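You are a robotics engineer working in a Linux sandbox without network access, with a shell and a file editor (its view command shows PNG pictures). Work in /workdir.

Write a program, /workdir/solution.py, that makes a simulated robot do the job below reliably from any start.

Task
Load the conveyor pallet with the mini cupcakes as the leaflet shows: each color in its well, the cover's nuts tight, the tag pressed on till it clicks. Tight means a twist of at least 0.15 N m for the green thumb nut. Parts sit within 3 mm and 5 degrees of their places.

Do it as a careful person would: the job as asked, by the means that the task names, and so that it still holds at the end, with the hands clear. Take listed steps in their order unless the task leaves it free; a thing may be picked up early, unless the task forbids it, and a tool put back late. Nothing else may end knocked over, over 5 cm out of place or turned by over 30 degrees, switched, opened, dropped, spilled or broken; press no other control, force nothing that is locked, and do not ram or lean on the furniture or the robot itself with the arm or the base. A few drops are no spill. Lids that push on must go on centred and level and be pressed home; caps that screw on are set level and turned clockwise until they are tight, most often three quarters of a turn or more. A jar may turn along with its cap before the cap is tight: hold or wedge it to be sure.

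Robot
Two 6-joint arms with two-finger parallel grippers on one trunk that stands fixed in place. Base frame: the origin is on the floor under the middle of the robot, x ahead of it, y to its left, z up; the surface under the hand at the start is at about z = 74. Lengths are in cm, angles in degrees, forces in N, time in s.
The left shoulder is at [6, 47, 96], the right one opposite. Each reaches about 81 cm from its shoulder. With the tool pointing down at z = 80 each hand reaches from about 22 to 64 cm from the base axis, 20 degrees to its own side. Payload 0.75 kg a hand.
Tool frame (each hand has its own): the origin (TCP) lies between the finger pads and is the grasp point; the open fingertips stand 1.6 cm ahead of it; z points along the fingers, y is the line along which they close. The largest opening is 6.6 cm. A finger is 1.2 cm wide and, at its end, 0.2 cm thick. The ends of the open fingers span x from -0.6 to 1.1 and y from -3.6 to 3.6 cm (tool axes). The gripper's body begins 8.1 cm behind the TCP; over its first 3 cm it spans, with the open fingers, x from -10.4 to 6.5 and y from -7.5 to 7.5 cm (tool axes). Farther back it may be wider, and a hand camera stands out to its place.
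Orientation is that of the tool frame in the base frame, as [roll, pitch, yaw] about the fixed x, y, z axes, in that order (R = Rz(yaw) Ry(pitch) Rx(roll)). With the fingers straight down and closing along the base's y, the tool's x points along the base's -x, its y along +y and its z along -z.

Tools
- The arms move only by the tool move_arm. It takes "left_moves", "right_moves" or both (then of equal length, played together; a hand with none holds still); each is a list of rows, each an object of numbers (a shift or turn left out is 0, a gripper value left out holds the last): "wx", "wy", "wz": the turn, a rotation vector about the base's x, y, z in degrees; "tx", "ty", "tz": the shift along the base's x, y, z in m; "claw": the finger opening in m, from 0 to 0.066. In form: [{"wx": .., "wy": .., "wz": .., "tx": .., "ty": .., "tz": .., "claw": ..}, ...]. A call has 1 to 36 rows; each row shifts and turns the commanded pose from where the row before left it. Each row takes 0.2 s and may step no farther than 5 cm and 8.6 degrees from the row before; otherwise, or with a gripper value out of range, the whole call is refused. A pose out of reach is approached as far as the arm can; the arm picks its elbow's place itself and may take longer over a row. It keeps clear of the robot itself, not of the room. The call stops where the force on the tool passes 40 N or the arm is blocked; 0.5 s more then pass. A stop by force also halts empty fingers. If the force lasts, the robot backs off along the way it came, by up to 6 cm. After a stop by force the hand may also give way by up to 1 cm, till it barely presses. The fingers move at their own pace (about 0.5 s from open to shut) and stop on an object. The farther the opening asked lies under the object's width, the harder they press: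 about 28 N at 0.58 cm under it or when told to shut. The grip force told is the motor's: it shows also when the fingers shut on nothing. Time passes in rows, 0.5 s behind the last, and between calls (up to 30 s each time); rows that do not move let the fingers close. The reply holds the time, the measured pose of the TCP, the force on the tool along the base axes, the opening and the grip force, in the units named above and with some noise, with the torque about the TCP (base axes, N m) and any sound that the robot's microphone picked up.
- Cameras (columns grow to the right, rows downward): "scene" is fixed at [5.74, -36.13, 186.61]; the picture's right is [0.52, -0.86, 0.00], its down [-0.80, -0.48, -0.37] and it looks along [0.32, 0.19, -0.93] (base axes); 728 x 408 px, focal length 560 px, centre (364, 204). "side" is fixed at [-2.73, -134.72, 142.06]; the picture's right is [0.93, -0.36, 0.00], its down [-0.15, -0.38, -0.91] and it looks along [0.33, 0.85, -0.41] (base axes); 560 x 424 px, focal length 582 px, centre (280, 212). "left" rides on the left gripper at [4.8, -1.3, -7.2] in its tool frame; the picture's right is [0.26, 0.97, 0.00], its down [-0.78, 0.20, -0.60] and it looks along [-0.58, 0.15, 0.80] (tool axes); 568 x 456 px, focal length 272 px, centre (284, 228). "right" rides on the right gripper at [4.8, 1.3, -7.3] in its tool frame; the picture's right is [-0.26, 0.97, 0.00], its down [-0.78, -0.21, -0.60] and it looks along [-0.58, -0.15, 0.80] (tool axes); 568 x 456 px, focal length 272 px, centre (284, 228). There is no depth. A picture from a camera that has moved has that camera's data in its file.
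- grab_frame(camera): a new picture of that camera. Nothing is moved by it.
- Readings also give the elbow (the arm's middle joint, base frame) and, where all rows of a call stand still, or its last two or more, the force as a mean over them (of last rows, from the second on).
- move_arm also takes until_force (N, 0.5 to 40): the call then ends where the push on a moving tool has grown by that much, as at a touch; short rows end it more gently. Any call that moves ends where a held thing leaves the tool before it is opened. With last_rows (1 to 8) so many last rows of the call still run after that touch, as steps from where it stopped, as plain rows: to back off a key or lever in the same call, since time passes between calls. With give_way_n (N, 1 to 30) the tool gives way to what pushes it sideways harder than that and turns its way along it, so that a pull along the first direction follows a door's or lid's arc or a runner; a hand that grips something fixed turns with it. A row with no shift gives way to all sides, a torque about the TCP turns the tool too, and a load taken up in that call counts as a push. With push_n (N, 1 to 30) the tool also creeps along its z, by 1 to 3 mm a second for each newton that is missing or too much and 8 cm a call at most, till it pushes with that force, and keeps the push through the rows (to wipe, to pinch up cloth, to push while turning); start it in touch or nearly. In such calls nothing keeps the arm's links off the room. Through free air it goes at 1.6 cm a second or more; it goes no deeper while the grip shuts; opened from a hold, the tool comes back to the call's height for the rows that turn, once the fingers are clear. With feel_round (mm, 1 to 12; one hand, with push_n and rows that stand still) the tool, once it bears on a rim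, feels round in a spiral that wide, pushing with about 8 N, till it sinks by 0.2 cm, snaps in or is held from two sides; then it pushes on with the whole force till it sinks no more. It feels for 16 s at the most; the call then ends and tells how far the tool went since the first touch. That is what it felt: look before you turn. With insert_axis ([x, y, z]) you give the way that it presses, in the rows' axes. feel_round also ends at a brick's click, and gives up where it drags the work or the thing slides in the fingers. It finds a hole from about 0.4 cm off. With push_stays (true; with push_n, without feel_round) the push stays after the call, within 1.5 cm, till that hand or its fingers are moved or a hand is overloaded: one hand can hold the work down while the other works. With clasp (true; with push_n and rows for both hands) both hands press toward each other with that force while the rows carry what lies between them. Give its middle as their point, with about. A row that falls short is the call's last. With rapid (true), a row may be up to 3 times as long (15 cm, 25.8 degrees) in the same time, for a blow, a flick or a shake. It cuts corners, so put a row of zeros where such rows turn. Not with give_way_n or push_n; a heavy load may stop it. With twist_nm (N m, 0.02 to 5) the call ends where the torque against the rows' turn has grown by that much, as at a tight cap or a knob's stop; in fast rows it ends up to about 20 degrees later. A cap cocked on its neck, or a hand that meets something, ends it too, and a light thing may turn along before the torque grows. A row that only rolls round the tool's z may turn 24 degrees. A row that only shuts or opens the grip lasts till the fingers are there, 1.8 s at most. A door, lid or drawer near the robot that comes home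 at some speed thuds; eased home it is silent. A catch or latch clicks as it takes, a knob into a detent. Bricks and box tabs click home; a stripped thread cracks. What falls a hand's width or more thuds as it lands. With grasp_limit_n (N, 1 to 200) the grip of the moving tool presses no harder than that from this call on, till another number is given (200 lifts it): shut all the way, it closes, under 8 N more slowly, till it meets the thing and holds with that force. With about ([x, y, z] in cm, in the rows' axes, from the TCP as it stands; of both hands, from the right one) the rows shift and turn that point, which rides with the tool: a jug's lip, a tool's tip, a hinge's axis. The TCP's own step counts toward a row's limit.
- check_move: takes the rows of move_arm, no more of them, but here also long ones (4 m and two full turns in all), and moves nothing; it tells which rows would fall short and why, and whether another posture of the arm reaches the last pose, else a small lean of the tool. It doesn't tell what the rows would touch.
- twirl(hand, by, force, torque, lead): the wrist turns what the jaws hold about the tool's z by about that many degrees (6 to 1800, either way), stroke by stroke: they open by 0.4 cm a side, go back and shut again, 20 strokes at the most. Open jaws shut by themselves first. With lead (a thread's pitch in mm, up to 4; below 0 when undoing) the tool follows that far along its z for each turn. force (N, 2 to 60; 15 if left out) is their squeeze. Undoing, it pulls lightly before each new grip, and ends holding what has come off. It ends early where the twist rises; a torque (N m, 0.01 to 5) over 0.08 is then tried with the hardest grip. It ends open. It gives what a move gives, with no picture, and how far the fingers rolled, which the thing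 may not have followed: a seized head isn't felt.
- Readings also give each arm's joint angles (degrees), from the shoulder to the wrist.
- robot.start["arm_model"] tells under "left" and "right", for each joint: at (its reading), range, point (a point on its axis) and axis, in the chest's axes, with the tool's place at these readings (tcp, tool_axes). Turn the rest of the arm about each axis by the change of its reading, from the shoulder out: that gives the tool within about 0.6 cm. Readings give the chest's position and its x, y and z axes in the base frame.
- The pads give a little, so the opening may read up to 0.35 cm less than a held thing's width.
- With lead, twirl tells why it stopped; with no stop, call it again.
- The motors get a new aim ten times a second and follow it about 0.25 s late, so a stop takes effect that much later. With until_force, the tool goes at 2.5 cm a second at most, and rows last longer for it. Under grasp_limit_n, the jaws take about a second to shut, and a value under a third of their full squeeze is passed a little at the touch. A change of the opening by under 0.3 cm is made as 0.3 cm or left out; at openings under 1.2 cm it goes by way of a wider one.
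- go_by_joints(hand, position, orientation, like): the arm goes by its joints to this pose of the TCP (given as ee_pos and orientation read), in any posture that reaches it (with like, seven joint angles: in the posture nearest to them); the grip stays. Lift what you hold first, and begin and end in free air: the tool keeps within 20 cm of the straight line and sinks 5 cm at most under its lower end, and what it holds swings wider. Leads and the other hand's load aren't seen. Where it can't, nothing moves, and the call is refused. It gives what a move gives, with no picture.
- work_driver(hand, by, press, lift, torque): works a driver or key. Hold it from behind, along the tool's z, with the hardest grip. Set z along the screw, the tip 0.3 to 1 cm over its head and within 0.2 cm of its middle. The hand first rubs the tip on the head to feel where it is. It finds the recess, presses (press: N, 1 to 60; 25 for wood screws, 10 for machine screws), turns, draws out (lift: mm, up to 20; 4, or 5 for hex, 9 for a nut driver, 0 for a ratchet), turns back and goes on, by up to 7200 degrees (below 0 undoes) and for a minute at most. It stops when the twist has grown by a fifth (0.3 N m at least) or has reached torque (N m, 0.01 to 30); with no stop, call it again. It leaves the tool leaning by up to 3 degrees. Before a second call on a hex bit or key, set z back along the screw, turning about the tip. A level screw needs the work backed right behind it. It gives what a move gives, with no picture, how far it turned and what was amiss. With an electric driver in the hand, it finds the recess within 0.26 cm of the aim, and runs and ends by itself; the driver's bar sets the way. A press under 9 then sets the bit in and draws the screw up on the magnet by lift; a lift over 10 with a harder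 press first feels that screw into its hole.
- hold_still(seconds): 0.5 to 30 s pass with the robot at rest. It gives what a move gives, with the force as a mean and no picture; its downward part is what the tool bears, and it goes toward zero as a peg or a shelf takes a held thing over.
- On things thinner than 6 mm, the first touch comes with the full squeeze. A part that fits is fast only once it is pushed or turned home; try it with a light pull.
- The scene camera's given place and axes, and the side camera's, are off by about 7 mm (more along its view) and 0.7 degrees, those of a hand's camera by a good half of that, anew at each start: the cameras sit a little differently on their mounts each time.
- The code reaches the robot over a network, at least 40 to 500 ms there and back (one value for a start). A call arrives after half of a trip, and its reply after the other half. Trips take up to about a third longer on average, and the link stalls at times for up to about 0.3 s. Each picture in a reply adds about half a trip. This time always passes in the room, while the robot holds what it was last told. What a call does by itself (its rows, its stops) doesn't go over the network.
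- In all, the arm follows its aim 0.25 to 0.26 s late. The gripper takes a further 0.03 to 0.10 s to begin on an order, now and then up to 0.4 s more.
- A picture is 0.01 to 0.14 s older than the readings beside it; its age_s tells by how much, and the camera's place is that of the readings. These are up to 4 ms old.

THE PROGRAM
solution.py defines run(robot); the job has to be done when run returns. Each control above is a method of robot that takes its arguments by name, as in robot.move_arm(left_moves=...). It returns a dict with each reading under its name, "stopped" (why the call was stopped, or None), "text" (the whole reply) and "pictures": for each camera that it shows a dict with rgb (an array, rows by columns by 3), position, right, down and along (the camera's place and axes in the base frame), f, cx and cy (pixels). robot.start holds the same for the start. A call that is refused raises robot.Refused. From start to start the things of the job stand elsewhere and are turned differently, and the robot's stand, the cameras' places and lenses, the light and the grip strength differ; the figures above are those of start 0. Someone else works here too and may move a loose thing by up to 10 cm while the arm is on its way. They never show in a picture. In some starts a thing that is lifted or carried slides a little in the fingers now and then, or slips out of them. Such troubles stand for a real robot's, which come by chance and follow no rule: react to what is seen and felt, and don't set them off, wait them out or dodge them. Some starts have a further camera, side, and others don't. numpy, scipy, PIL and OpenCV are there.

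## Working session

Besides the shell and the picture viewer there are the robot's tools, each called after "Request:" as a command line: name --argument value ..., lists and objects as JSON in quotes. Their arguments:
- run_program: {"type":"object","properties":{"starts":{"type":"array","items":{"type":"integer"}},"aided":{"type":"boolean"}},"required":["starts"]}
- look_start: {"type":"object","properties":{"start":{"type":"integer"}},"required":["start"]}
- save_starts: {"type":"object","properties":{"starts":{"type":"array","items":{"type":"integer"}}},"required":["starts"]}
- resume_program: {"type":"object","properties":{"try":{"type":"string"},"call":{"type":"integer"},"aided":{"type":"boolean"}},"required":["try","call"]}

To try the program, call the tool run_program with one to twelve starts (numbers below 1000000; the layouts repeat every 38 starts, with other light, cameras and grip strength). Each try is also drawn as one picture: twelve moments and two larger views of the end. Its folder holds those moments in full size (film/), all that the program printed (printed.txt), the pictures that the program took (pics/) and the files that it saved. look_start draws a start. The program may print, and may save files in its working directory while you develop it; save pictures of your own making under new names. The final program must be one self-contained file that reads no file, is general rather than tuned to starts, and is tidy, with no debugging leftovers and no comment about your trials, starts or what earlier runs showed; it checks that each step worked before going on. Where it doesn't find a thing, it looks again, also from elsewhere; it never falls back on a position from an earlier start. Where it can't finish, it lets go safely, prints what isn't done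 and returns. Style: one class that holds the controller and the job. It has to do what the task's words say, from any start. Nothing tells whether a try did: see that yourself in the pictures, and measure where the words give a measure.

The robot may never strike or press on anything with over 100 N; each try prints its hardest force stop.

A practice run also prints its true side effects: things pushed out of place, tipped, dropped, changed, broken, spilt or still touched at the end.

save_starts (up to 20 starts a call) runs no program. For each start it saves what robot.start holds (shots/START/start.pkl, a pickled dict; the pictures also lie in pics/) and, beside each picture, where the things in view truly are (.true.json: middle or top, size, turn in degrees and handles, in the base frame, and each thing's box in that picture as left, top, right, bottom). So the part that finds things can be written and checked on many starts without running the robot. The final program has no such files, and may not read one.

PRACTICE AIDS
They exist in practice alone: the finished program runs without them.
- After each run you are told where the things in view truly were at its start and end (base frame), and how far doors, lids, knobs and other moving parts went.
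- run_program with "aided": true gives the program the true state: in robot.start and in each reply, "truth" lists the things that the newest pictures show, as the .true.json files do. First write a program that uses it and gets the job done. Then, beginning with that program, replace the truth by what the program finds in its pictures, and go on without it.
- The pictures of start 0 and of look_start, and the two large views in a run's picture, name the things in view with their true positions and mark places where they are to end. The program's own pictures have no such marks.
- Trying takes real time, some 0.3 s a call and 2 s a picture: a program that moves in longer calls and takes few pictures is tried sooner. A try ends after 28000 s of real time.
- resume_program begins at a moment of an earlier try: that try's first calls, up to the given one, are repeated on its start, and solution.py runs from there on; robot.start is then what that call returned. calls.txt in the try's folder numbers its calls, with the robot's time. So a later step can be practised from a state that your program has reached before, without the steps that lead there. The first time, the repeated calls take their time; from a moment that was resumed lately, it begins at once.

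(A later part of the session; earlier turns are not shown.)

```bash
cd /workdir && wc -l src/*.py && cat src/10_head.py src/20_geom.py src/30_vision.py src/40_parts.py
```

```text
   34 src/10_head.py
  174 src/20_geom.py
   77 src/30_vision.py
  127 src/40_parts.py
   91 src/45_fit.py
   73 src/47_find.py
  123 src/48_room.py
  288 src/50_core.py
   71 src/55_survey.py
  255 src/60_skills.py
  196 src/70_job.py
    4 src/90_run.py
 1513 total
"""Loads the conveyor pallet with mini cupcakes, as its leaflet shows.

Lengths are in cm and angles in radians unless a name says otherwise. A pose is a 4 x 4 matrix.
"""
from itertools import combinations
from types import SimpleNamespace

import cv2
import numpy as np
from scipy.spatial.transform import Rotation

inv, norm, rad = np.linalg.inv, np.linalg.norm, np.radians

TABLE = 74.0
STAND = (16.2, 84.2)              # x and z of the edge of the robot's own stand
BULK = [(x, y, z) for x, y in ((1.8, 6.2), (1.8, -6.2), (-1.8, 6.2), (-1.8, -6.2)) for z in (-5, -11)] + [
    (5, 0, -8.7), (5, 0, -12.7), (0, 1.4, 1.6), (0, -1.4, 1.6)]      # what an arm keeps clear of it, in the tool's axes
HANDS = ("left", "right")
SIDE = {"left": 1.0, "right": -1.0}
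SHOULDER = {hand: np.array([6.0, 47.0 * SIDE[hand], 96.0]) for hand in HANDS}
OTHER = dict(zip(HANDS, HANDS[::-1]))
UPPER_ARM, FOREARM, HAND_LENGTH = np.array([6.0, 0.0, 30.0]), 30.0, 20.0
REACH = 59.6                      # shoulder to wrist, with the elbow still a little bent
OPEN = 6.6
DOWN = np.diag([-1.0, 1.0, -1.0])
UP = np.array([0.0, 0.0, 1.0])

DRIFT = np.array([0.06, 0.06, 0.08, 0.15, 0.15, 0.12])     # degrees that a joint's error wanders with the posture
SAG = rad([0.0, 0.145, 0.135, 1.0, 0.75, 0.0])             # per N m of the arm's own weight
FRICTION = rad([0.27, 0.25, 0.29, 0.06, 0.13, 0.21])
LOAD_FRICTION = rad([0.0, 0.05, 0.02, 0.0, 0.0, 0.0])

SLACK_HELD = np.r_[0.3, 0.3, 0.3, rad([4.0, 4.0, 3.0])]    # how far a thing may have shifted unnoticed
SLACK_RESTING = np.r_[0.6, 0.6, 0.0, rad([0.0, 0.0, 3.0])]

# ---------------------------------------------------------------- geometry

def rot(vector):
    return cv2.Rodrigues(np.asarray(vector, float))[0]


def rot_z(angle):
    return rot([0.0, 0.0, angle])


def rot_vector(matrix):
    return Rotation.from_matrix(matrix[:3, :3]).as_rotvec()


def frame(place=(0, 0, 0), turn=np.eye(3)):
    pose = np.eye(4)
    pose[:3, :3], pose[:3, 3] = turn, place
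    return pose


def upright(place, yaw=0.0):
    return frame(place, rot_z(yaw))


def yaw_of(pose):
    return np.arctan2(pose[1, 0], pose[0, 0])


def wrap(angle, period=2 * np.pi):
    return (angle + period / 2) % period - period / 2


def apply(pose, points):
    return np.asarray(points, float) @ pose[:3, :3].T + pose[:3, 3]


def raised(pose, by):
    return frame(UP * by) @ pose


def backed(pose, by):
    return pose @ frame(-UP * by)


def nudge(step):
    return frame(step[:3], rot(step[3:]))


def twists(pose):
    """Maps a small step in the pose's own axes to a twist about the base frame's origin."""
    turn = pose[:3, :3]
    return np.block([[turn, np.cross(pose[:3, 3], turn.T).T], [np.zeros((3, 3)), turn]])


def tool_pose(place, heading, lean=0.0):
    """Fingers down, the camera behind them as seen along the heading, the tips leaning ahead."""
    return frame(place, rot_z(heading) @ rot([0.0, -lean, 0.0]) @ DOWN)


def bearing(hand, place):
    offset = np.asarray(place)[:2] - SHOULDER[hand][:2]
    return np.arctan2(offset[1], offset[0])


def away(hand, pose):
    return norm(pose[:2, 3] - SHOULDER[hand][:2])


def nearest_hand(pose):
    return min(HANDS, key=lambda hand: away(hand, pose))


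def lean_for(hand, pose):
    """Roughly the degrees by which the hand has to lean to reach there."""
    return np.degrees(np.arcsin(np.clip((away(hand, pose) - 57.5) / HAND_LENGTH, 0, 1)))


# ---------------------------------------------------------------- kinematics

def forward(hand, joints):
    """The tool's pose, and each joint's axis and a point on it."""
    pose, axes, points = frame(SHOULDER[hand]), [], []
    links = (0 * UP, UPPER_ARM, 0 * UP, FOREARM * UP, 0 * UP, HAND_LENGTH * UP)
    for angle, axis, link in zip(joints, (2, 1, 1, 2, 1, 2), links):
        axes.append(pose[:3, axis])
        points.append(pose[:3, 3])
        pose = pose @ frame(turn=rot(angle * np.eye(3)[axis])) @ frame(link)
    return pose, np.array(axes), np.array(points)


def wrist_of(pose):
    return pose[:3, 3] - HAND_LENGTH * pose[:3, 2]


def inverse(hand, pose):
    offset = wrist_of(pose) - SHOULDER[hand]
    upper, crook = norm(UPPER_ARM), np.arctan2(UPPER_ARM[0], UPPER_ARM[2])
    bend = np.arccos(np.clip((offset @ offset - upper ** 2 - FOREARM ** 2) / (2 * upper * FOREARM), -1, 1))
    swing = np.arctan2(offset[1], offset[0])
    lift = (np.arctan2(norm(offset[:2]), offset[2]) - crook
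            - np.arctan2(FOREARM * np.sin(bend), upper + FOREARM * np.cos(bend)))
    rest = (rot_z(swing) @ rot([0.0, lift + bend + crook, 0.0])).T @ pose[:3, :3]
    return np.array([swing, lift, bend + crook, np.arctan2(rest[1, 2], rest[0, 2]),
                     np.arccos(np.clip(rest[2, 2], -1, 1)), np.arctan2(rest[2, 1], -rest[2, 0])])


def reachable(hand, pose, spare=0.0):
    if not 22 < norm(wrist_of(pose) - SHOULDER[hand]) < REACH - spare:
        return False
    joints = np.degrees(inverse(hand, pose))
    return joints[1] < 68.3 and abs(joints[3]) < 100 and 12 < joints[4] < 120 and abs(joints[5]) < 165


def jacobian(hand, joints):
    """The TCP's shift and turn for each joint."""
    pose, axes, points = forward(hand, joints)
    return np.vstack([np.cross(axes, pose[:3, 3] - points).T, axes.T])


def pose_error(goal, pose):
    return np.r_[goal[:3, 3] - pose[:3, 3], rot_vector(goal[:3, :3] @ pose[:3, :3].T)]


def row_of(step):
    return dict(zip(("tx", "ty", "tz", "wx", "wy", "wz"), np.r_[step[:3] / 100, np.degrees(step[3:])].tolist()))


def gravity_torques(hand, joints):
    """Rough torques of the arm's own weight on its joints, in N m."""
    pose, axes, points = forward(hand, joints)
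    masses = (((points[1] + points[2]) / 2, 2), ((points[2] + points[4]) / 2, 4),
              (0.55 * points[4] + 0.45 * pose[:3, 3], 6))
    torques = np.zeros(6)
    for centre, count in masses:
        torques[:count] += (axes[:count] * np.cross(centre - points[:count], -0.09 * UP)).sum(1)
    return torques


def read_joints(hand, reply):
    """The joint angles, refined by the finer reading of the tool's pose."""
    mirror = -SIDE[hand]
    joints = rad(np.delete(reply[hand + "_joint angles"], 2)) * [mirror, 1, 1, mirror, 1, mirror]
    read = frame(reply[hand + "_ee_pos"],
                 Rotation.from_euler("xyz", reply[hand + "_orientation"], degrees=True).as_matrix())
    weight = 1 / np.r_[[0.01] * 3, [0.0006] * 3]
    rows = np.vstack([weight[:, None] * jacobian(hand, joints), np.eye(6) / 0.0006])
    wanted = np.r_[weight * pose_error(read, forward(hand, joints)[0]), np.zeros(6)]
    return joints + np.linalg.lstsq(rows, wanted, rcond=None)[0]


def path_between(hand, start, goal, step):
    """Poses from start to goal, eased at both ends; the hand turns the way that its wrist can."""
    def angles(pose):
        heading, pitch, roll = Rotation.from_matrix(pose[:3, :3] @ DOWN).as_euler("ZYX")
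        swing = bearing(hand, wrist_of(pose))
        return np.array([swing + wrap(heading - swing), pitch, roll])
    first, turn = angles(start), angles(goal) - angles(start)
    shift = goal[:3, 3] - start[:3, 3]
    count = int(np.ceil(1.25 * max(norm(shift) / step, norm(turn) / rad(2.0 * step + 0.5), 0.1)))
    pace = np.minimum(np.minimum(np.arange(count) + 1, count - np.arange(count)), max(1, count // 5))
    nearest = min(26, *(norm((wrist_of(pose) - SHOULDER[hand])[:2]) for pose in (start, goal)))
    poses = []
    for part in np.cumsum(pace) / pace.sum():
        pose = frame(start[:3, 3] + part * shift,
                     Rotation.from_euler("ZYX", first + part * turn).as_matrix() @ DOWN)
        offset = wrist_of(pose) - SHOULDER[hand]
        radius = np.clip(norm(offset[:2]), nearest, np.sqrt((REACH + 0.4) ** 2 - offset[2] ** 2))
        pose[:2, 3] += offset[:2] * (radius / norm(offset[:2]) - 1)
        poses.append(pose)
    return poses


PARKED = {hand: tool_pose([1, 19.5 * SIDE[hand], 100], rad(-100) * SIDE[hand]) for hand in HANDS}

# ---------------------------------------------------------------- pictures

def project(picture, points):
    """Pixels of points given in the camera's axes."""
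    depth = np.maximum(points[..., 2:], 0.5)
    return picture["f"] * points[..., :2] / depth + [picture["cx"] - 0.5, picture["cy"] - 0.5]


def sample(image, pixels):
    pixels = np.asarray(pixels, np.float32)
    return cv2.remap(image, pixels[..., 0], pixels[..., 1], cv2.INTER_LINEAR, borderMode=cv2.BORDER_REPLICATE)


def tint(rgb, name):
    """One plane of a picture in which things of the named colour stand out, on a like scale for all."""
    red, green, blue = np.moveaxis(np.asarray(rgb, np.float32), -1, 0)
    level = red + green + blue + 45
    if name == "light":
        return np.sqrt(level / 810)
    if name == "dark":
        return -np.sqrt(level / 810)
    if name == "cream":
        return np.sqrt(level / 810) + (2 * red - green - blue) / level
    return {"blue": 1.5 * (blue - red), "green": 2 * green - red - blue, "orange": 1.2 * (red - blue),
            "red": 2 * red - green - blue}[name] / level


def ring(x, y, radius, count=None):
    count = count or max(12, int(radius * 16))
    angles = 2 * np.pi * np.arange(count) / count
    return np.stack([x + radius * np.cos(angles), y + radius * np.sin(angles)], 1)


def rounded(corners, step=0.4):
    """The outline of a polygon whose corners are given as x, y and radius, counter-clockwise."""
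    corners = np.array(corners, float)
    points = []
    for before, (*corner, radius), after in zip(np.roll(corners, 1, 0), corners, np.roll(corners, -1, 0)):
        back, ahead = [(other[:2] - corner) / norm(other[:2] - corner) for other in (before, after)]
        for angle in np.linspace(0, np.pi / 2, 5 if radius else 1):
            points.append(corner + radius * (back * (1 - np.sin(angle)) + ahead * (1 - np.cos(angle))))
    return np.concatenate([np.linspace(a, b, int(np.ceil(norm(b - a) / step)), endpoint=False)
                           for a, b in zip(points, points[1:] + points[:1])])


def flat_edge(outline, z):
    """The middles and the lengthwise steps of a closed outline; the thing lies to the left of each step."""
    steps = np.roll(outline, -1, 0) - outline
    return np.c_[outline + steps / 2, np.full(len(steps), z)], np.c_[steps, np.zeros(len(steps))]


def plate_edge(outline, low, high, eye):
    """The silhouette of a plate: its lower edge where the side faces the eye, else its upper edge."""
    points, steps = flat_edge(outline, high)
    points[(np.cross(steps, UP) * (eye - points)).sum(1) > 0, 2] = low
    return points, steps


def round_edge(profile, eye):
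    """The silhouette of a convex body of revolution, given as pairs of radius and height."""
    return hull_edge(np.concatenate([np.c_[ring(0, 0, radius, 32), np.full(32, z)] for radius, z in profile]), eye)


def hull_edge(points, eye):
    """The silhouette of the convex body that the points span."""
    along = points.mean(0) - eye
    across = np.cross(along, [0.6, 0.8, 0.01])
    axes = np.array([v / norm(v) for v in (across, np.cross(along, across), along)])
    seen = (points - eye) @ axes.T
    order = cv2.convexHull((1000 * seen[:, :2] / seen[:, 2:]).astype(np.float32), clockwise=True, returnPoints=False)
    hull = points[order[:, 0]]
    hull = np.concatenate([np.linspace(a, b, int(np.ceil(norm(b - a) / 0.3)), endpoint=False)
                           for a, b in zip(hull, np.roll(hull, -1, 0))])
    steps = np.roll(hull, -1, 0) - hull
    return hull + steps / 2, steps


# ---------------------------------------------------------------- the parts
# A part's frame lies in the middle of its underside; the pallet's x follows its arrow. A solid is an upright
# prism with round corners: x, y, half length, half width, corner radius, bottom, top.

PALLET_TOP = 1.0
STUDS = ((13.7, 0.0), (-13.7, 0.0))
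STUD_TOP = 3.8
PIN, PIN_TOP = (13.8, -5.6), 2.0
SEAT = {"cupcake": PALLET_TOP, "tag": 1.2, "nest": 1.95, "cover": 2.52, "nut": 3.0}      # heights over the table
ARROW = rounded([(-15.4, -5.77, 0), (-12.97, -5.77, 0), (-12.97, -6.68, 0), (-11.0, -5.2, 0),
                 (-12.97, -3.72, 0), (-12.97, -4.6, 0), (-15.4, -4.6, 0)])
PALLET_OUTLINE = rounded([(16, 7.8, 1.2), (-16, 7.8, 1.2), (-16, -7.8, 1.2), (16, -7.8, 1.2)])
HALF_PLATE = [(10.4, -7, 1), (10.4, -1.7, 0), (15.4, -1.7, 1), (15.4, 1.7, 1), (10.4, 1.7, 0), (10.4, 7, 1)]
PLATE_OUTLINE = rounded(HALF_PLATE + [(-x, -y, radius) for x, y, radius in HALF_PLATE])
WELLS = ((-6.8, 3.4, "pink"), (0.0, 3.4, "white"), (6.8, 3.4, "brown"),          # the leaflet's step 3
         (-6.8, -3.4, "white"), (0.0, -3.4, "brown"), (6.8, -3.4, "pink"))       # and its step 4
STEPS = [[SimpleNamespace(kind=kind, colour=colour, pose=frame((x, y, SEAT[kind]))) for x, y, colour in seats]
         for kind, seats in (("nest", [(0, 0, None)]), ("cupcake", WELLS[:3]), ("cupcake", WELLS[3:]),
                             ("cover", [(0, 0, None)]), ("nut", [(*stud, "green") for stud in STUDS]),
                             ("tag", [(*PIN, "orange")]))]                       # the seats that each step fills
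PROFILES = {                                                                    # radius and height
    "cupcake": ((1.7, 0), (2.26, 2.3), (1.9, 3.87), (1.2, 4.5), (0.45, 5.05)),
    "nut": ((1.15, 0), (1.37, 0.4), (1.37, 1.43), (1.12, 1.6)),
    "tag": ((1.2, 0), (1.2, 1.72), (1.12, 1.8)),
    "knob": ((1.6, 6.1), (1.6, 7.55), (1.47, 7.68)),
}
ROUGHNESS = {"cupcake": 0.1, "nut": 0.03, "leaflet": 0.15}
COLOURS = {                       # against the table: least and most brightness, red over green, green over blue
    "pink": (1.6, 9.0, 0.38, -0.09), "white": (1.9, 9.0, 0.04, 0.06), "brown": (0.6, 0.95, 0.25, 0.08),
    "green": (1.1, 2.0, -0.6, 0.57), "orange": (1.3, 3.0, 0.62, 0.48),
}
LEAFLET_SLOPE = 0.51              # its frame lies in the middle of its foot, and it leans back along y
SOLIDS = {
    "pallet": [(0, 0, 16, 7.8, 1.2, 0, 1.0)] + [(x, y, 0.3, 0.3, 0.3, 1, STUD_TOP) for x, y in STUDS]
              + [(x, y, 0.8, 0.8, 0.8, 1, 1.9) for x, y in STUDS],
    "nest": [(0, 0, 10.4, 7, 1, 0, 0.45), (0, 0, 15.4, 1.7, 1, 0, 0.45), (0, 0, 2.5, 0.6, 0.1, 0, 3.6)],
    "cover": [(0, 0, 9.9, 6.5, 1, 0, 6.2), (0, 0, 10.4, 7, 1, 0, 0.3), (0, 0, 15.4, 1.7, 1, 0, 0.3),
              (0, 0, 1.6, 1.6, 1.6, 6, 7.8)],
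    "cupcake": [(0, 0, 2.25, 2.25, 2.25, 0, 4.0), (0, 0, 1.4, 1.4, 1.4, 0, 5.3)],
    "nut": [(0, 0, 1.37, 1.37, 1.37, 0, 1.6)],
    "tag": [(0, 0, 1.2, 1.2, 1.2, 0, 1.8)],
    "hand": [(-2, 0, 11, 6, 5, -25, -5), (0, 0, 4.5, 9.5, 2, -13, -5), (0, 0, 4, 6, 2, -5, 2)],      # with room round it
    "stud": [(0, 0, 0.3, 0.3, 0.3, 0, STUD_TOP)],
    "leaflet": [(0, LEAFLET_SLOPE * z + 4, 21, 4, 0, 0, z + 3) for z in range(0, 27, 3)],
}

# A finger's convex pieces in the tool's axes. Each triple gives x, thickness and z of two corners.
TIP = 1.68
FINGER = [np.array([(x, y, z) for x, thick, z in corners for y in (0, thick)]) for corners in (
    ((0.84, 0.14, TIP), (-0.14, 0.14, TIP), (1.43, 1.15, -1.0), (-0.65, 1.15, -1.0)),
    ((0.8, 0.15, TIP), (-0.2, 0.15, TIP), (2.0, 2.0, -3.0), (-2.8, 2.3, -4.3), (-2.8, 2.3, -5.2)),
    ((2.3, 2.2, -3.2), (2.9, 2.3, -3.9), (2.9, 2.3, -5.0), (2.5, 2.3, -6.5), (-2.5, 2.3, -6.5), (-2.8, 2.3, -4.3)))]


def name_of(part):
    return f"{part.colour} {part.kind}" if part.colour else part.kind


def distance_to(solids, points):
    """How far each point lies outside the solids; below zero inside."""
    nearest = np.full(points.shape[:-1], np.inf)
    for x, y, half_x, half_y, radius, low, high in solids:
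        flat = np.abs(points[..., :2] - (x, y)) - (half_x - radius, half_y - radius)
        side = norm(np.maximum(flat, 0), axis=-1) + np.minimum(flat.max(-1), 0) - radius
        over = np.abs(points[..., 2] - (low + high) / 2) - (high - low) / 2
        outside = np.hypot(np.maximum(side, 0), np.maximum(over, 0))
        nearest = np.minimum(nearest, outside + np.minimum(np.maximum(side, over), 0))
    return nearest


def edges_of(thing, eye):
    """A part's edges as seen from the eye: for each the tint that is high inside it, points and steps."""
    if thing.kind == "fingers":
        edges = [hull_edge((FINGER[0] + [0, OPEN / 2, 0]) * [1, side, 1], eye) for side in (-1, 1)]
        return [("dark", points[points[:, 2] > 0], steps[points[:, 2] > 0]) for points, steps in edges]
    if thing.kind == "pallet":
        return [("light", *flat_edge(outline, PALLET_TOP)) for outline in (PALLET_OUTLINE, ARROW[::-1])]
    if thing.kind == "leaflet":
        points, steps = flat_edge(rounded([(-21, 0, 0), (21, 0, 0), (21, 8, 0), (-21, 8, 0)]), 0.0)
        points[:, 2], steps[:, 2] = points[:, 1] / LEAFLET_SLOPE, steps[:, 1] / LEAFLET_SLOPE
        return [("light", points[points[:, 1] < 7.9], steps[points[:, 1] < 7.9])]
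    if thing.kind == "nest":
        wells = [ring(x, y, 2.17)[::-1] for x, y, _ in WELLS]
        return [("blue", *plate_edge(outline, 0, 0.45, eye)) for outline in [PLATE_OUTLINE] + wells]
    if thing.kind == "cover":
        points, steps = plate_edge(PLATE_OUTLINE, 0, 0.18, eye)
        clear = norm((points + (eye - points) * 7 / eye[2])[:, :2], axis=1) > 2.1          # of the knob
        return [("light", points[clear], steps[clear]), ("cream", *round_edge(PROFILES["knob"], eye))]
    points, steps = round_edge(PROFILES[thing.kind], eye)
    clear = points[:, 2] > (2.0 if thing.kind == "cupcake" else -1.0)
    name = {"green": "green", "orange": "orange", "white": "cream"}.get(thing.colour, "red")
    return [(name, points[clear], steps[clear])]


def obscured(thing, points, eye, others):
    """Which points on a part's edges are hidden from the eye or, on a pale part, have nothing dark behind them.
    The other things are given by their kind and the inverse of their pose."""
    rays = (points - eye) / norm(points - eye, axis=1)[:, None]
    lost = np.zeros(len(points), bool)
    before = points[:, None] - rays[:, None] * np.geomspace(0.5, 12, 24)[:, None]
    for kind, into in others:
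        lost |= (distance_to(SOLIDS[kind][-1:] if kind == "cover" else SOLIDS[kind], apply(into, before)) < 0.1).any(1)
    if thing.kind == "cover" or thing.colour == "white":
        depths = np.geomspace(0.15, 50, 50)
        behind = points[:, None] + rays[:, None] * depths[:, None]
        dark, pale = behind[..., 2] < TABLE, np.tile(depths == depths[-1], (len(points), 1))
        for kind, into in others:
            if kind == "nest":
                dark |= distance_to(SOLIDS[kind], apply(into, behind)) < 0
            elif kind == "pallet":
                pale |= distance_to(SOLIDS[kind][:1], apply(into, behind)) < 0.5 + 0.04 * depths
            elif kind != "cover":
                pale |= distance_to(SOLIDS[kind], apply(into, behind)) < 0.05 + 0.04 * depths
        lost |= pale[np.arange(len(points)), (dark | pale).argmax(1)]
    return lost


def finger_mask(picture, mount, opening):
    """Where a hand's own fingers stand in its picture."""
    mask = np.zeros(picture["rgb"].shape[:2], np.uint8)
    for side in (-1, 1):
        for piece in FINGER:
            corners = apply(inv(mount), (piece + [0, opening / 2, 0]) * [1, side, 1])
            cv2.fillConvexPoly(mask, cv2.convexHull(project(picture, corners).round().astype(np.int32)), 1)
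    return cv2.dilate(mask, np.ones((9, 9), np.uint8))
```

```bash
cd /workdir && cat src/45_fit.py src/47_find.py src/48_room.py
```

```text
def fit_edges(picture, thing, pose, doubt, hidden):
    """Fits a part's edges to the picture, from its expected pose in the camera's axes and that pose's
    covariance. Gives the fitted pose, what the edges tell about it, and how much of them was found."""
    height, width = picture["rgb"].shape[:2]
    planes = {}

    def visible_edges(pose):
        parts = edges_of(thing, inv(pose)[:3, 3])
        names = np.concatenate([[name] * len(points) for name, points, _ in parts])
        points, steps = (np.concatenate([part[k] for part in parts]) for k in (1, 2))
        seen = apply(pose, points)
        pixels = project(picture, seen)
        keep = (seen[:, 2] > 2) & (np.abs(pixels - [width / 2, height / 2]) < [width / 2 - 4, height / 2 - 4]).all(1)
        keep[keep] = ~hidden(points[keep], pixels[keep], pose)
        names, points, steps, seen, pixels = (a[keep] for a in (names, points, steps, seen, pixels))
        along = project(picture, apply(pose, points + steps / 2)) - project(picture, apply(pose, points - steps / 2))
        length = norm(along, axis=1) + 1e-9
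        lens = np.concatenate([np.broadcast_to(np.eye(2), (len(seen), 2, 2)), -seen[:, :2, None] / seen[:, 2:, None]], 2)
        shift = picture["f"] / seen[:, 2:, None] * lens @ pose[:3, :3]
        for name in set(names) - set(planes):
            planes[name] = tint(picture["rgb"], name)
        return SimpleNamespace(names=names, pixels=pixels, length=length, along=along / length[:, None],
                               out=along[:, ::-1] * [-1, 1] / length[:, None],
                               slope=np.concatenate([shift, np.cross(points[:, None], shift)], 2))

    def read(images, edge, pixels):
        values = np.zeros(pixels.shape[:-1], np.float32)
        for name in set(edge.names):
            values[edge.names == name] = sample(images[name], pixels[edge.names == name])
        return values

    def spread_of(edge, doubt):
        return np.sqrt(np.einsum("nai,ij,naj->n", edge.slope, doubt, edge.slope).mean())

    edge = visible_edges(pose)
    if len(edge.names) < 8:
        return None
    rough = ROUGHNESS.get(thing.kind, 0.0) * picture["f"] / pose[2, 3]
    expected, step, cloud = pose, np.zeros(6), doubt
    chance = np.random.default_rng(0)
    for _ in range(5):
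        spread = spread_of(edge, cloud)
        if spread < 1.5:
            break
        blur = np.clip(spread / 5, 1.0, 4.0)
        soft = {name: cv2.GaussianBlur(plane, (0, 0), blur) for name, plane in planes.items()}
        tries = step + chance.multivariate_normal(np.zeros(6), 1.5 * cloud, 3000, check_valid="ignore")
        pixels = edge.pixels[:, None] + (edge.slope @ tries.T).transpose(0, 2, 1)
        reach = 1.3 * blur * edge.out[:, None]
        drop = np.clip(read(soft, edge, pixels - reach) - read(soft, edge, pixels + reach), -0.05, 0.15)
        score = np.sqrt(edge.length) @ drop
        best = tries[np.argsort(-score)[:12]]
        step, cloud = best[:3].mean(0), 0.5 * np.cov(best.T) + 0.06 * cloud
    pose = expected @ nudge(step)
    firmness = inv(doubt + 1e-10 * np.eye(6))
    for radius in (7, 5, 3, 3, 2.5):
        radius += round(2 * rough)
        edge = visible_edges(pose)
        if len(edge.names) < 8:
            return None
        offsets = np.arange(-radius - 1, radius + 1.1, 0.5)
        across = edge.pixels[:, None] + offsets[:, None] * edge.out[:, None]
        profile = sum(read(planes, edge, across + k * edge.along[:, None]) for k in (-1, 0, 1)) / 3
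        drop, offsets = profile[:, :-4] - profile[:, 4:], offsets[2:-2]
        peak = np.clip(np.argmax(drop * np.exp(-0.5 * (offsets / radius) ** 2), 1), 1, len(offsets) - 2)
        before, strength, after = (drop[np.arange(len(peak)), peak + k] for k in (-1, 0, 1))
        miss = offsets[peak] + 0.5 * np.clip(0.5 * (before - after) / np.minimum(before - 2 * strength + after, -1e-6), -1, 1)
        found = strength > 0.025
        share = np.minimum(edge.length, 8) / max(8, np.minimum(edge.length, 8).sum() / (10 if rough else 40))
        rows = np.c_[np.einsum("na,nai->ni", edge.out, edge.slope), np.ones(len(miss))]
        off = own_step(expected, pose)
        scale, step = max(0.5, rough, radius / 4 - 0.1), np.zeros(7)
        for _ in range(3):
            weight = found * share / (scale ** 2 + (miss - rows @ step) ** 2)
            info, pull = rows.T @ (weight[:, None] * rows), rows.T @ (weight * miss)
            info[6, 6] += 0.4 ** -2
            step = np.linalg.solve(info + np.pad(firmness, (0, 1)), pull - np.r_[firmness @ off, 0])
        fitted, pose = pose, pose @ nudge(step[:6])
    good = found & (np.abs(miss - rows @ step) < 1.2 + 1.5 * rough)
    return SimpleNamespace(pose=fitted, info=info[:6, :6] - np.outer(info[6, :6], info[6, :6]) / info[6, 6],
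                           pull=pull[:6] - info[6, :6] * pull[6] / info[6, 6], surprise=off @ firmness @ off,
                           length=edge.length.sum(), part=edge.length @ good / edge.length.sum(),
                           edge=edge, miss=miss - rows @ step, good=good, bias=step[6])


def own_step(start, goal):
    """The small step, in the start's own axes, that leads to the goal."""
    between = inv(start) @ goal
    return np.r_[between[:3, 3], rot_vector(between)]



# ---------------------------------------------------------------- finding things on the table

CELL = 0.5
GRID = np.stack(np.meshgrid(np.arange(5, 95, CELL), np.arange(-85, 75, CELL), indexing="ij"), -1)
WORK_AREA = (np.abs(GRID - (46, -5)) < (33, 65)).all(-1)


def top_view(picture, eye, image, z):
    """The image as it falls on a plane so high over the table; zero where the camera doesn't see."""
    pixels = project(picture, apply(inv(eye), np.dstack([GRID, np.full(GRID.shape[:2], TABLE + z)])))
    return cv2.remap(image.astype(np.float32), *np.moveaxis(pixels, -1, 0).astype(np.float32), cv2.INTER_LINEAR)


def cover_up(mask, picture, pose, solids):
    """Marks in the mask what the solids hide; the pose is theirs in the camera's axes."""
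    for x, y, half_x, half_y, _, low, high in solids:
        corners = apply(pose, [(x + i * (half_x + 0.5), y + j * (half_y + 0.5), z)
                               for i in (-1, 1) for j in (-1, 1) for z in (low, high)])
        cv2.fillConvexPoly(mask, cv2.convexHull(project(picture, corners).round().astype(np.int32)), 1)


def find_by_outline(picture, eye, mask, thing):
    """The pose on the table at which a large part's outline matches best, in a list that may be empty."""
    layers, whole = [], 0.0
    for name, points, steps in edges_of(thing, 1000 * UP):
        if thing.kind == "cover":           # its ears and its knob show best
            steps = steps * np.where((np.abs(points[:, :1]) > 11) | (points[:, 2:] > 5), 3, 1)
        levels = 2.5 * np.round(points[:, 2] / 2.5) if np.ptp(points[:, 2]) > 2 else 0 * points[:, 2] + points[0, 2]
        for z in set(levels):
            plane = cv2.GaussianBlur(top_view(picture, eye, tint(picture["rgb"], name), z), (0, 0), 0.8)
            seen = cv2.erode(top_view(picture, eye, 1 - mask, z), np.ones((5, 5))) > 0.99
            rise = np.array(np.gradient(plane)).transpose(1, 2, 0) @ [1, 1j]
            layers.append((np.fft.fft2(seen * rise / np.maximum(np.abs(rise), 0.012)),
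                           points[levels == z, :2] @ [1, 1j], steps[levels == z, :2] @ [1j, -1]))
        whole += norm(steps[:, :2], axis=1).sum()
    best = ({"leaflet": 0.8, "cover": 0.52}.get(thing.kind, 0.6) * whole, [])
    for yaw in rad(np.arange(*{"pallet": (0, 360), "leaflet": (-135, -45)}.get(thing.kind, (0, 180)), 3)):
        spectrum = 0
        for rises, places, inward in layers:
            places, pattern = places * np.exp(1j * yaw) / CELL, np.zeros(GRID.shape[:2], complex)
            np.add.at(pattern, (places.real.round().astype(int), places.imag.round().astype(int)), inward)
            spectrum = spectrum + rises * np.fft.fft2(pattern * np.exp(1j * yaw)).conj()
        score = np.fft.ifft2(spectrum).real * WORK_AREA * (thing.kind != "leaflet" or GRID[..., 0] > 45)
        if score.max() > best[0]:
            best = (score.max(), [upright([*GRID[np.unravel_index(score.argmax(), score.shape)], TABLE], yaw)])
    return best[1]


def find_by_colour(picture, eye, mask, thing):
    """The poses on the table of round patches of a small part's colour and size, the best first."""
    rgb = cv2.GaussianBlur(picture["rgb"].astype(np.float32), (0, 0), 0.7) + 1
    near = (np.abs(GRID - (45, -8)) < (20, 45)).all(-1) & (top_view(picture, eye, 1 - mask, 0) > 0.99)
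    table = top_view(picture, eye, rgb, 0)[near]
    if len(table) < 500:
        return []
    rgb /= np.median(table[np.argsort(table.sum(1))[len(table) // 5:len(table) // 2]], 0)
    level, (least, most, *hue) = rgb.mean(2), COLOURS[thing.colour]
    stray = norm(-np.diff(rgb, axis=2) / level[..., None] - hue, axis=2) / (0.03 + 0.05 * least + 0.2 * norm(hue))
    likeness = np.exp(-0.5 * (stray ** 2 + (np.log(level / np.clip(level, least, most)) / 0.2) ** 2)) * (1 - mask)
    radius, z = {"cupcake": (2.0, 3.8), "nut": (1.3, 1.2), "tag": (1.2, 1.3)}[thing.kind]
    away = CELL * norm(np.mgrid[-8:9, -8:9], axis=0)
    disc, around = away < 0.85 * radius, np.abs(away - radius - 1.1) < 0.4
    score = cv2.filter2D(top_view(picture, eye, likeness, z), -1, disc / disc.sum() - 1.5 * around / around.sum())
    score *= WORK_AREA
    poses = []
    while score.max() > 0.42 and len(poses) < 6:
        distance = norm(GRID - GRID[np.unravel_index(score.argmax(), score.shape)], axis=2)
        weight = np.maximum(score - 0.6 * score.max(), 0) * (distance < radius)
        poses.append(upright([*(GRID * weight[..., None]).sum((0, 1)) / weight.sum(), TABLE]))
        score[distance < 1.6 * radius] = 0
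    return poses


# ---------------------------------------------------------------- grips and room for them

def grip_data(tips, pad, width, opening, squeeze):
    """How high over the part's underside the fingers end, and at which x and z of the tool they meet it."""
    return SimpleNamespace(tips=tips, pad=np.array([pad[0], 0, pad[1]]), width=width, opening=opening, squeeze=squeeze)


GRIPS = {
    "nest": grip_data(1.1, (0.3, 0.3), 1.15, 3.0, 200),
    "cover": grip_data(6.5, (0.3, 0.85), 3.05, 4.8, 200),
    "cupcake": grip_data(1.6, (0.3, 0.95), 4.05, 5.8, 4),
    "nut": grip_data(0.3, (0.05, 0.9), 2.6, 3.9, 15),
    "tag": grip_data(0.35, (0.25, 0.9), 2.25, 3.7, 15),
    "stud": grip_data(2.6, (0.3, 0.9), 0.55, 2.4, 200),
}
TIGHT = 0.15                      # N m on a thumb nut
STROKE, TURN_OPENING = 48, 3.4    # degrees and cm that the fingers have room for beside the cover
HEADINGS = rad(np.arange(0, 360, 15))
LEANS = np.array([0, 6, 12, 18, 24, 30, 35, 39, 42, 45])
MOST_LEAN = {"nest": 36, "cupcake": 30, "cover": 36, "nut": 0, "tag": 18}      # degrees, when a part is seated


def hold_for(kind, heading, lean):
    """The tool's pose in the axes of a part that it grips."""
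    hold = tool_pose((0, 0, 0), heading, rad(lean)) @ frame(-GRIPS[kind].pad)
    return raised(hold, GRIPS[kind].tips - apply(hold, FINGER[0][0])[2])


def hand_points(opening):
    """Points on the fingers, the gripper's body, its camera and the wrist, in the tool's axes."""
    points = []
    for z in np.linspace(TIP, -6.5, 9):
        low, high, thick = (np.interp(z, (-4.3, TIP), ends) for ends in ((-2.8, -0.2), (2.9, 0.8), (2.3, 0.2)))
        points += [((low + high) / 2 + along * (high - low) * part, side * (opening / 2 + out), z)
                   for side in (-1, 1) for part, out in ((0.5, 0), (0.32, thick)) for along in (-1, 0, 1)]
    for *xs, half_y, near, far in ((-2.5, 2.5, 7.5, 7.5, 10.5), (2.5, 6.5, 3.5, 7.2, 11), (-11, -2.5, 3.2, 9.7, 14),
                                   (-4.5, 4.5, 4.5, 14, 23)):
        points += [(x, y, -z) for x in np.linspace(*xs, 4) for y in np.linspace(-half_y, half_y, 5) for z in (near, far)]
    return np.array(points)


def footprint(kind):
    if kind == "leaflet":
        return flat_edge(rounded([(-21, 0, 0), (21, 0, 0), (21, 19, 0), (-21, 19, 0)], 1.5), 0)[0]
    outline = {"pallet": PALLET_OUTLINE, "nest": PLATE_OUTLINE, "cover": PLATE_OUTLINE}.get(kind)
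    return flat_edge(ring(0, 0, SOLIDS[kind][0][2]) if outline is None else outline, 0)[0][::3]


def gaps(poses, points, obstacles):
    """How near points that ride with the tool come, in any of the poses, to the table, the stand and each obstacle.
    The farther a point is from the fingertips, the less sure its place, and the more room it is given."""
    margins = np.clip(0.08 * norm(points - TIP * UP, axis=1) - 0.25, 0, 0.7)
    points = np.array([apply(pose, points) for pose in poses])
    bulk = np.array([apply(pose, BULK)[:, ::2] for pose in poses])
    found = [(points[..., 2] - TABLE - margins).min(), norm(np.maximum(bulk - STAND, 0), axis=-1).min() - 2.7]
    for kind, pose in obstacles:
        local = apply(inv(pose), points)
        half = np.abs(np.array(SOLIDS[kind]))
        near = (np.abs(local[..., :2]) < (half[:, :2] + half[:, 2:4]).max(0) + 3).all(-1) & (local[..., 2] < half[:, 6].max() + 3)
        if near.any():
            found.append((distance_to(SOLIDS[kind], local[near]) - np.broadcast_to(margins, near.shape)[near]).min())
    return np.array(found)


def strain(hand, pose, opening, obstacles):
    """How awkward it is to come to the pose and leave it, straight up or along the fingers; inf if it can't be."""
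    poses = [pose, raised(pose, 4), backed(pose, 9), raised(pose, 2), backed(pose, 2), backed(pose, 5)]
    if not all(reachable(hand, pose) for pose in poses[:3]):
        return np.inf
    room = gaps(poses, hand_points(opening), obstacles)
    if room.min() < 0.08:
        return np.inf
    return 2 * (np.maximum(1.2 - room, 0) ** 2).sum() + (inverse(hand, pose)[5] / rad(110)) ** 2


def lean_cost(lean):
    return lean / 30 + (lean / 25) ** 2


def least_lean(*poses):
    """Roughly the lean that it takes for one hand to reach all these places."""
    return min(max(lean_for(hand, pose) for pose in poses) for hand in HANDS)


def effort(kind, start, goal):
    """Roughly how hard it is to bring a part to its seat; much harder if one hand can't do it alone."""
    lean = least_lean(start, goal) * (1.7 if kind == "nest" else 1)
    if lean <= 0.9 * MOST_LEAN[kind]:
        return lean_cost(lean)
    if kind in ("nest", "cover"):
        return 10 + lean_cost(lean)
    return 5 + lean_cost(least_lean(start)) + lean_cost(least_lean(goal))


def plan_carry(kind, start, goal, obstacles, seating=False, hands=HANDS):
    """The easiest way for a hand to take a part at the start and set it down at the goal, or None.
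    A round part may be set down turned by any angle, a plate by half a turn."""
    lengthwise = rad([0, 180])
    firsts = {"nest": lengthwise, "stud": HEADINGS[np.abs(np.sin(HEADINGS)) > 0.7]}.get(kind, HEADINGS)
    lasts = lengthwise if kind == "nut" and seating else firsts
    period = {"nest": np.pi, "cover": np.pi, "stud": 2 * np.pi}.get(kind)
    opening, best = GRIPS[kind].opening, SimpleNamespace(cost=np.inf)
    for lean in LEANS[LEANS <= (MOST_LEAN[kind] if seating else 90)]:
        for hand in hands:
            if lean_cost(lean) > best.cost or lean < max(lean_for(hand, start), lean_for(hand, goal)) - 8:
                continue
            taking = [strain(hand, start @ hold_for(kind, first, lean), opening, obstacles + [(kind, start)])
                      for first in firsts]
            for last in lasts if min(taking) < np.inf else ():
                setting = lean_cost(lean) + strain(hand, goal @ hold_for(kind, last, lean), opening, obstacles)
                for first, cost in zip(firsts, np.add(taking, setting)):
                    if cost < best.cost and not (period and abs(wrap(last - first, period)) > 0.01):
                        best = SimpleNamespace(cost=cost, hand=hand, hold=hold_for(kind, first, lean),
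                                               turn=upright((0, 0, 0), last - first))
    return best if best.cost < np.inf else None


def sweep_gap(pallet, shift, points):
    """How near the pallet comes to each point as it slides by the shift."""
    places = points - np.linspace(0, 1, 9)[:, None, None] * shift
    return distance_to([(0, 0, 16, 7.8, 1.2, -9, 9)], apply(inv(pallet), places)).min(0)
```

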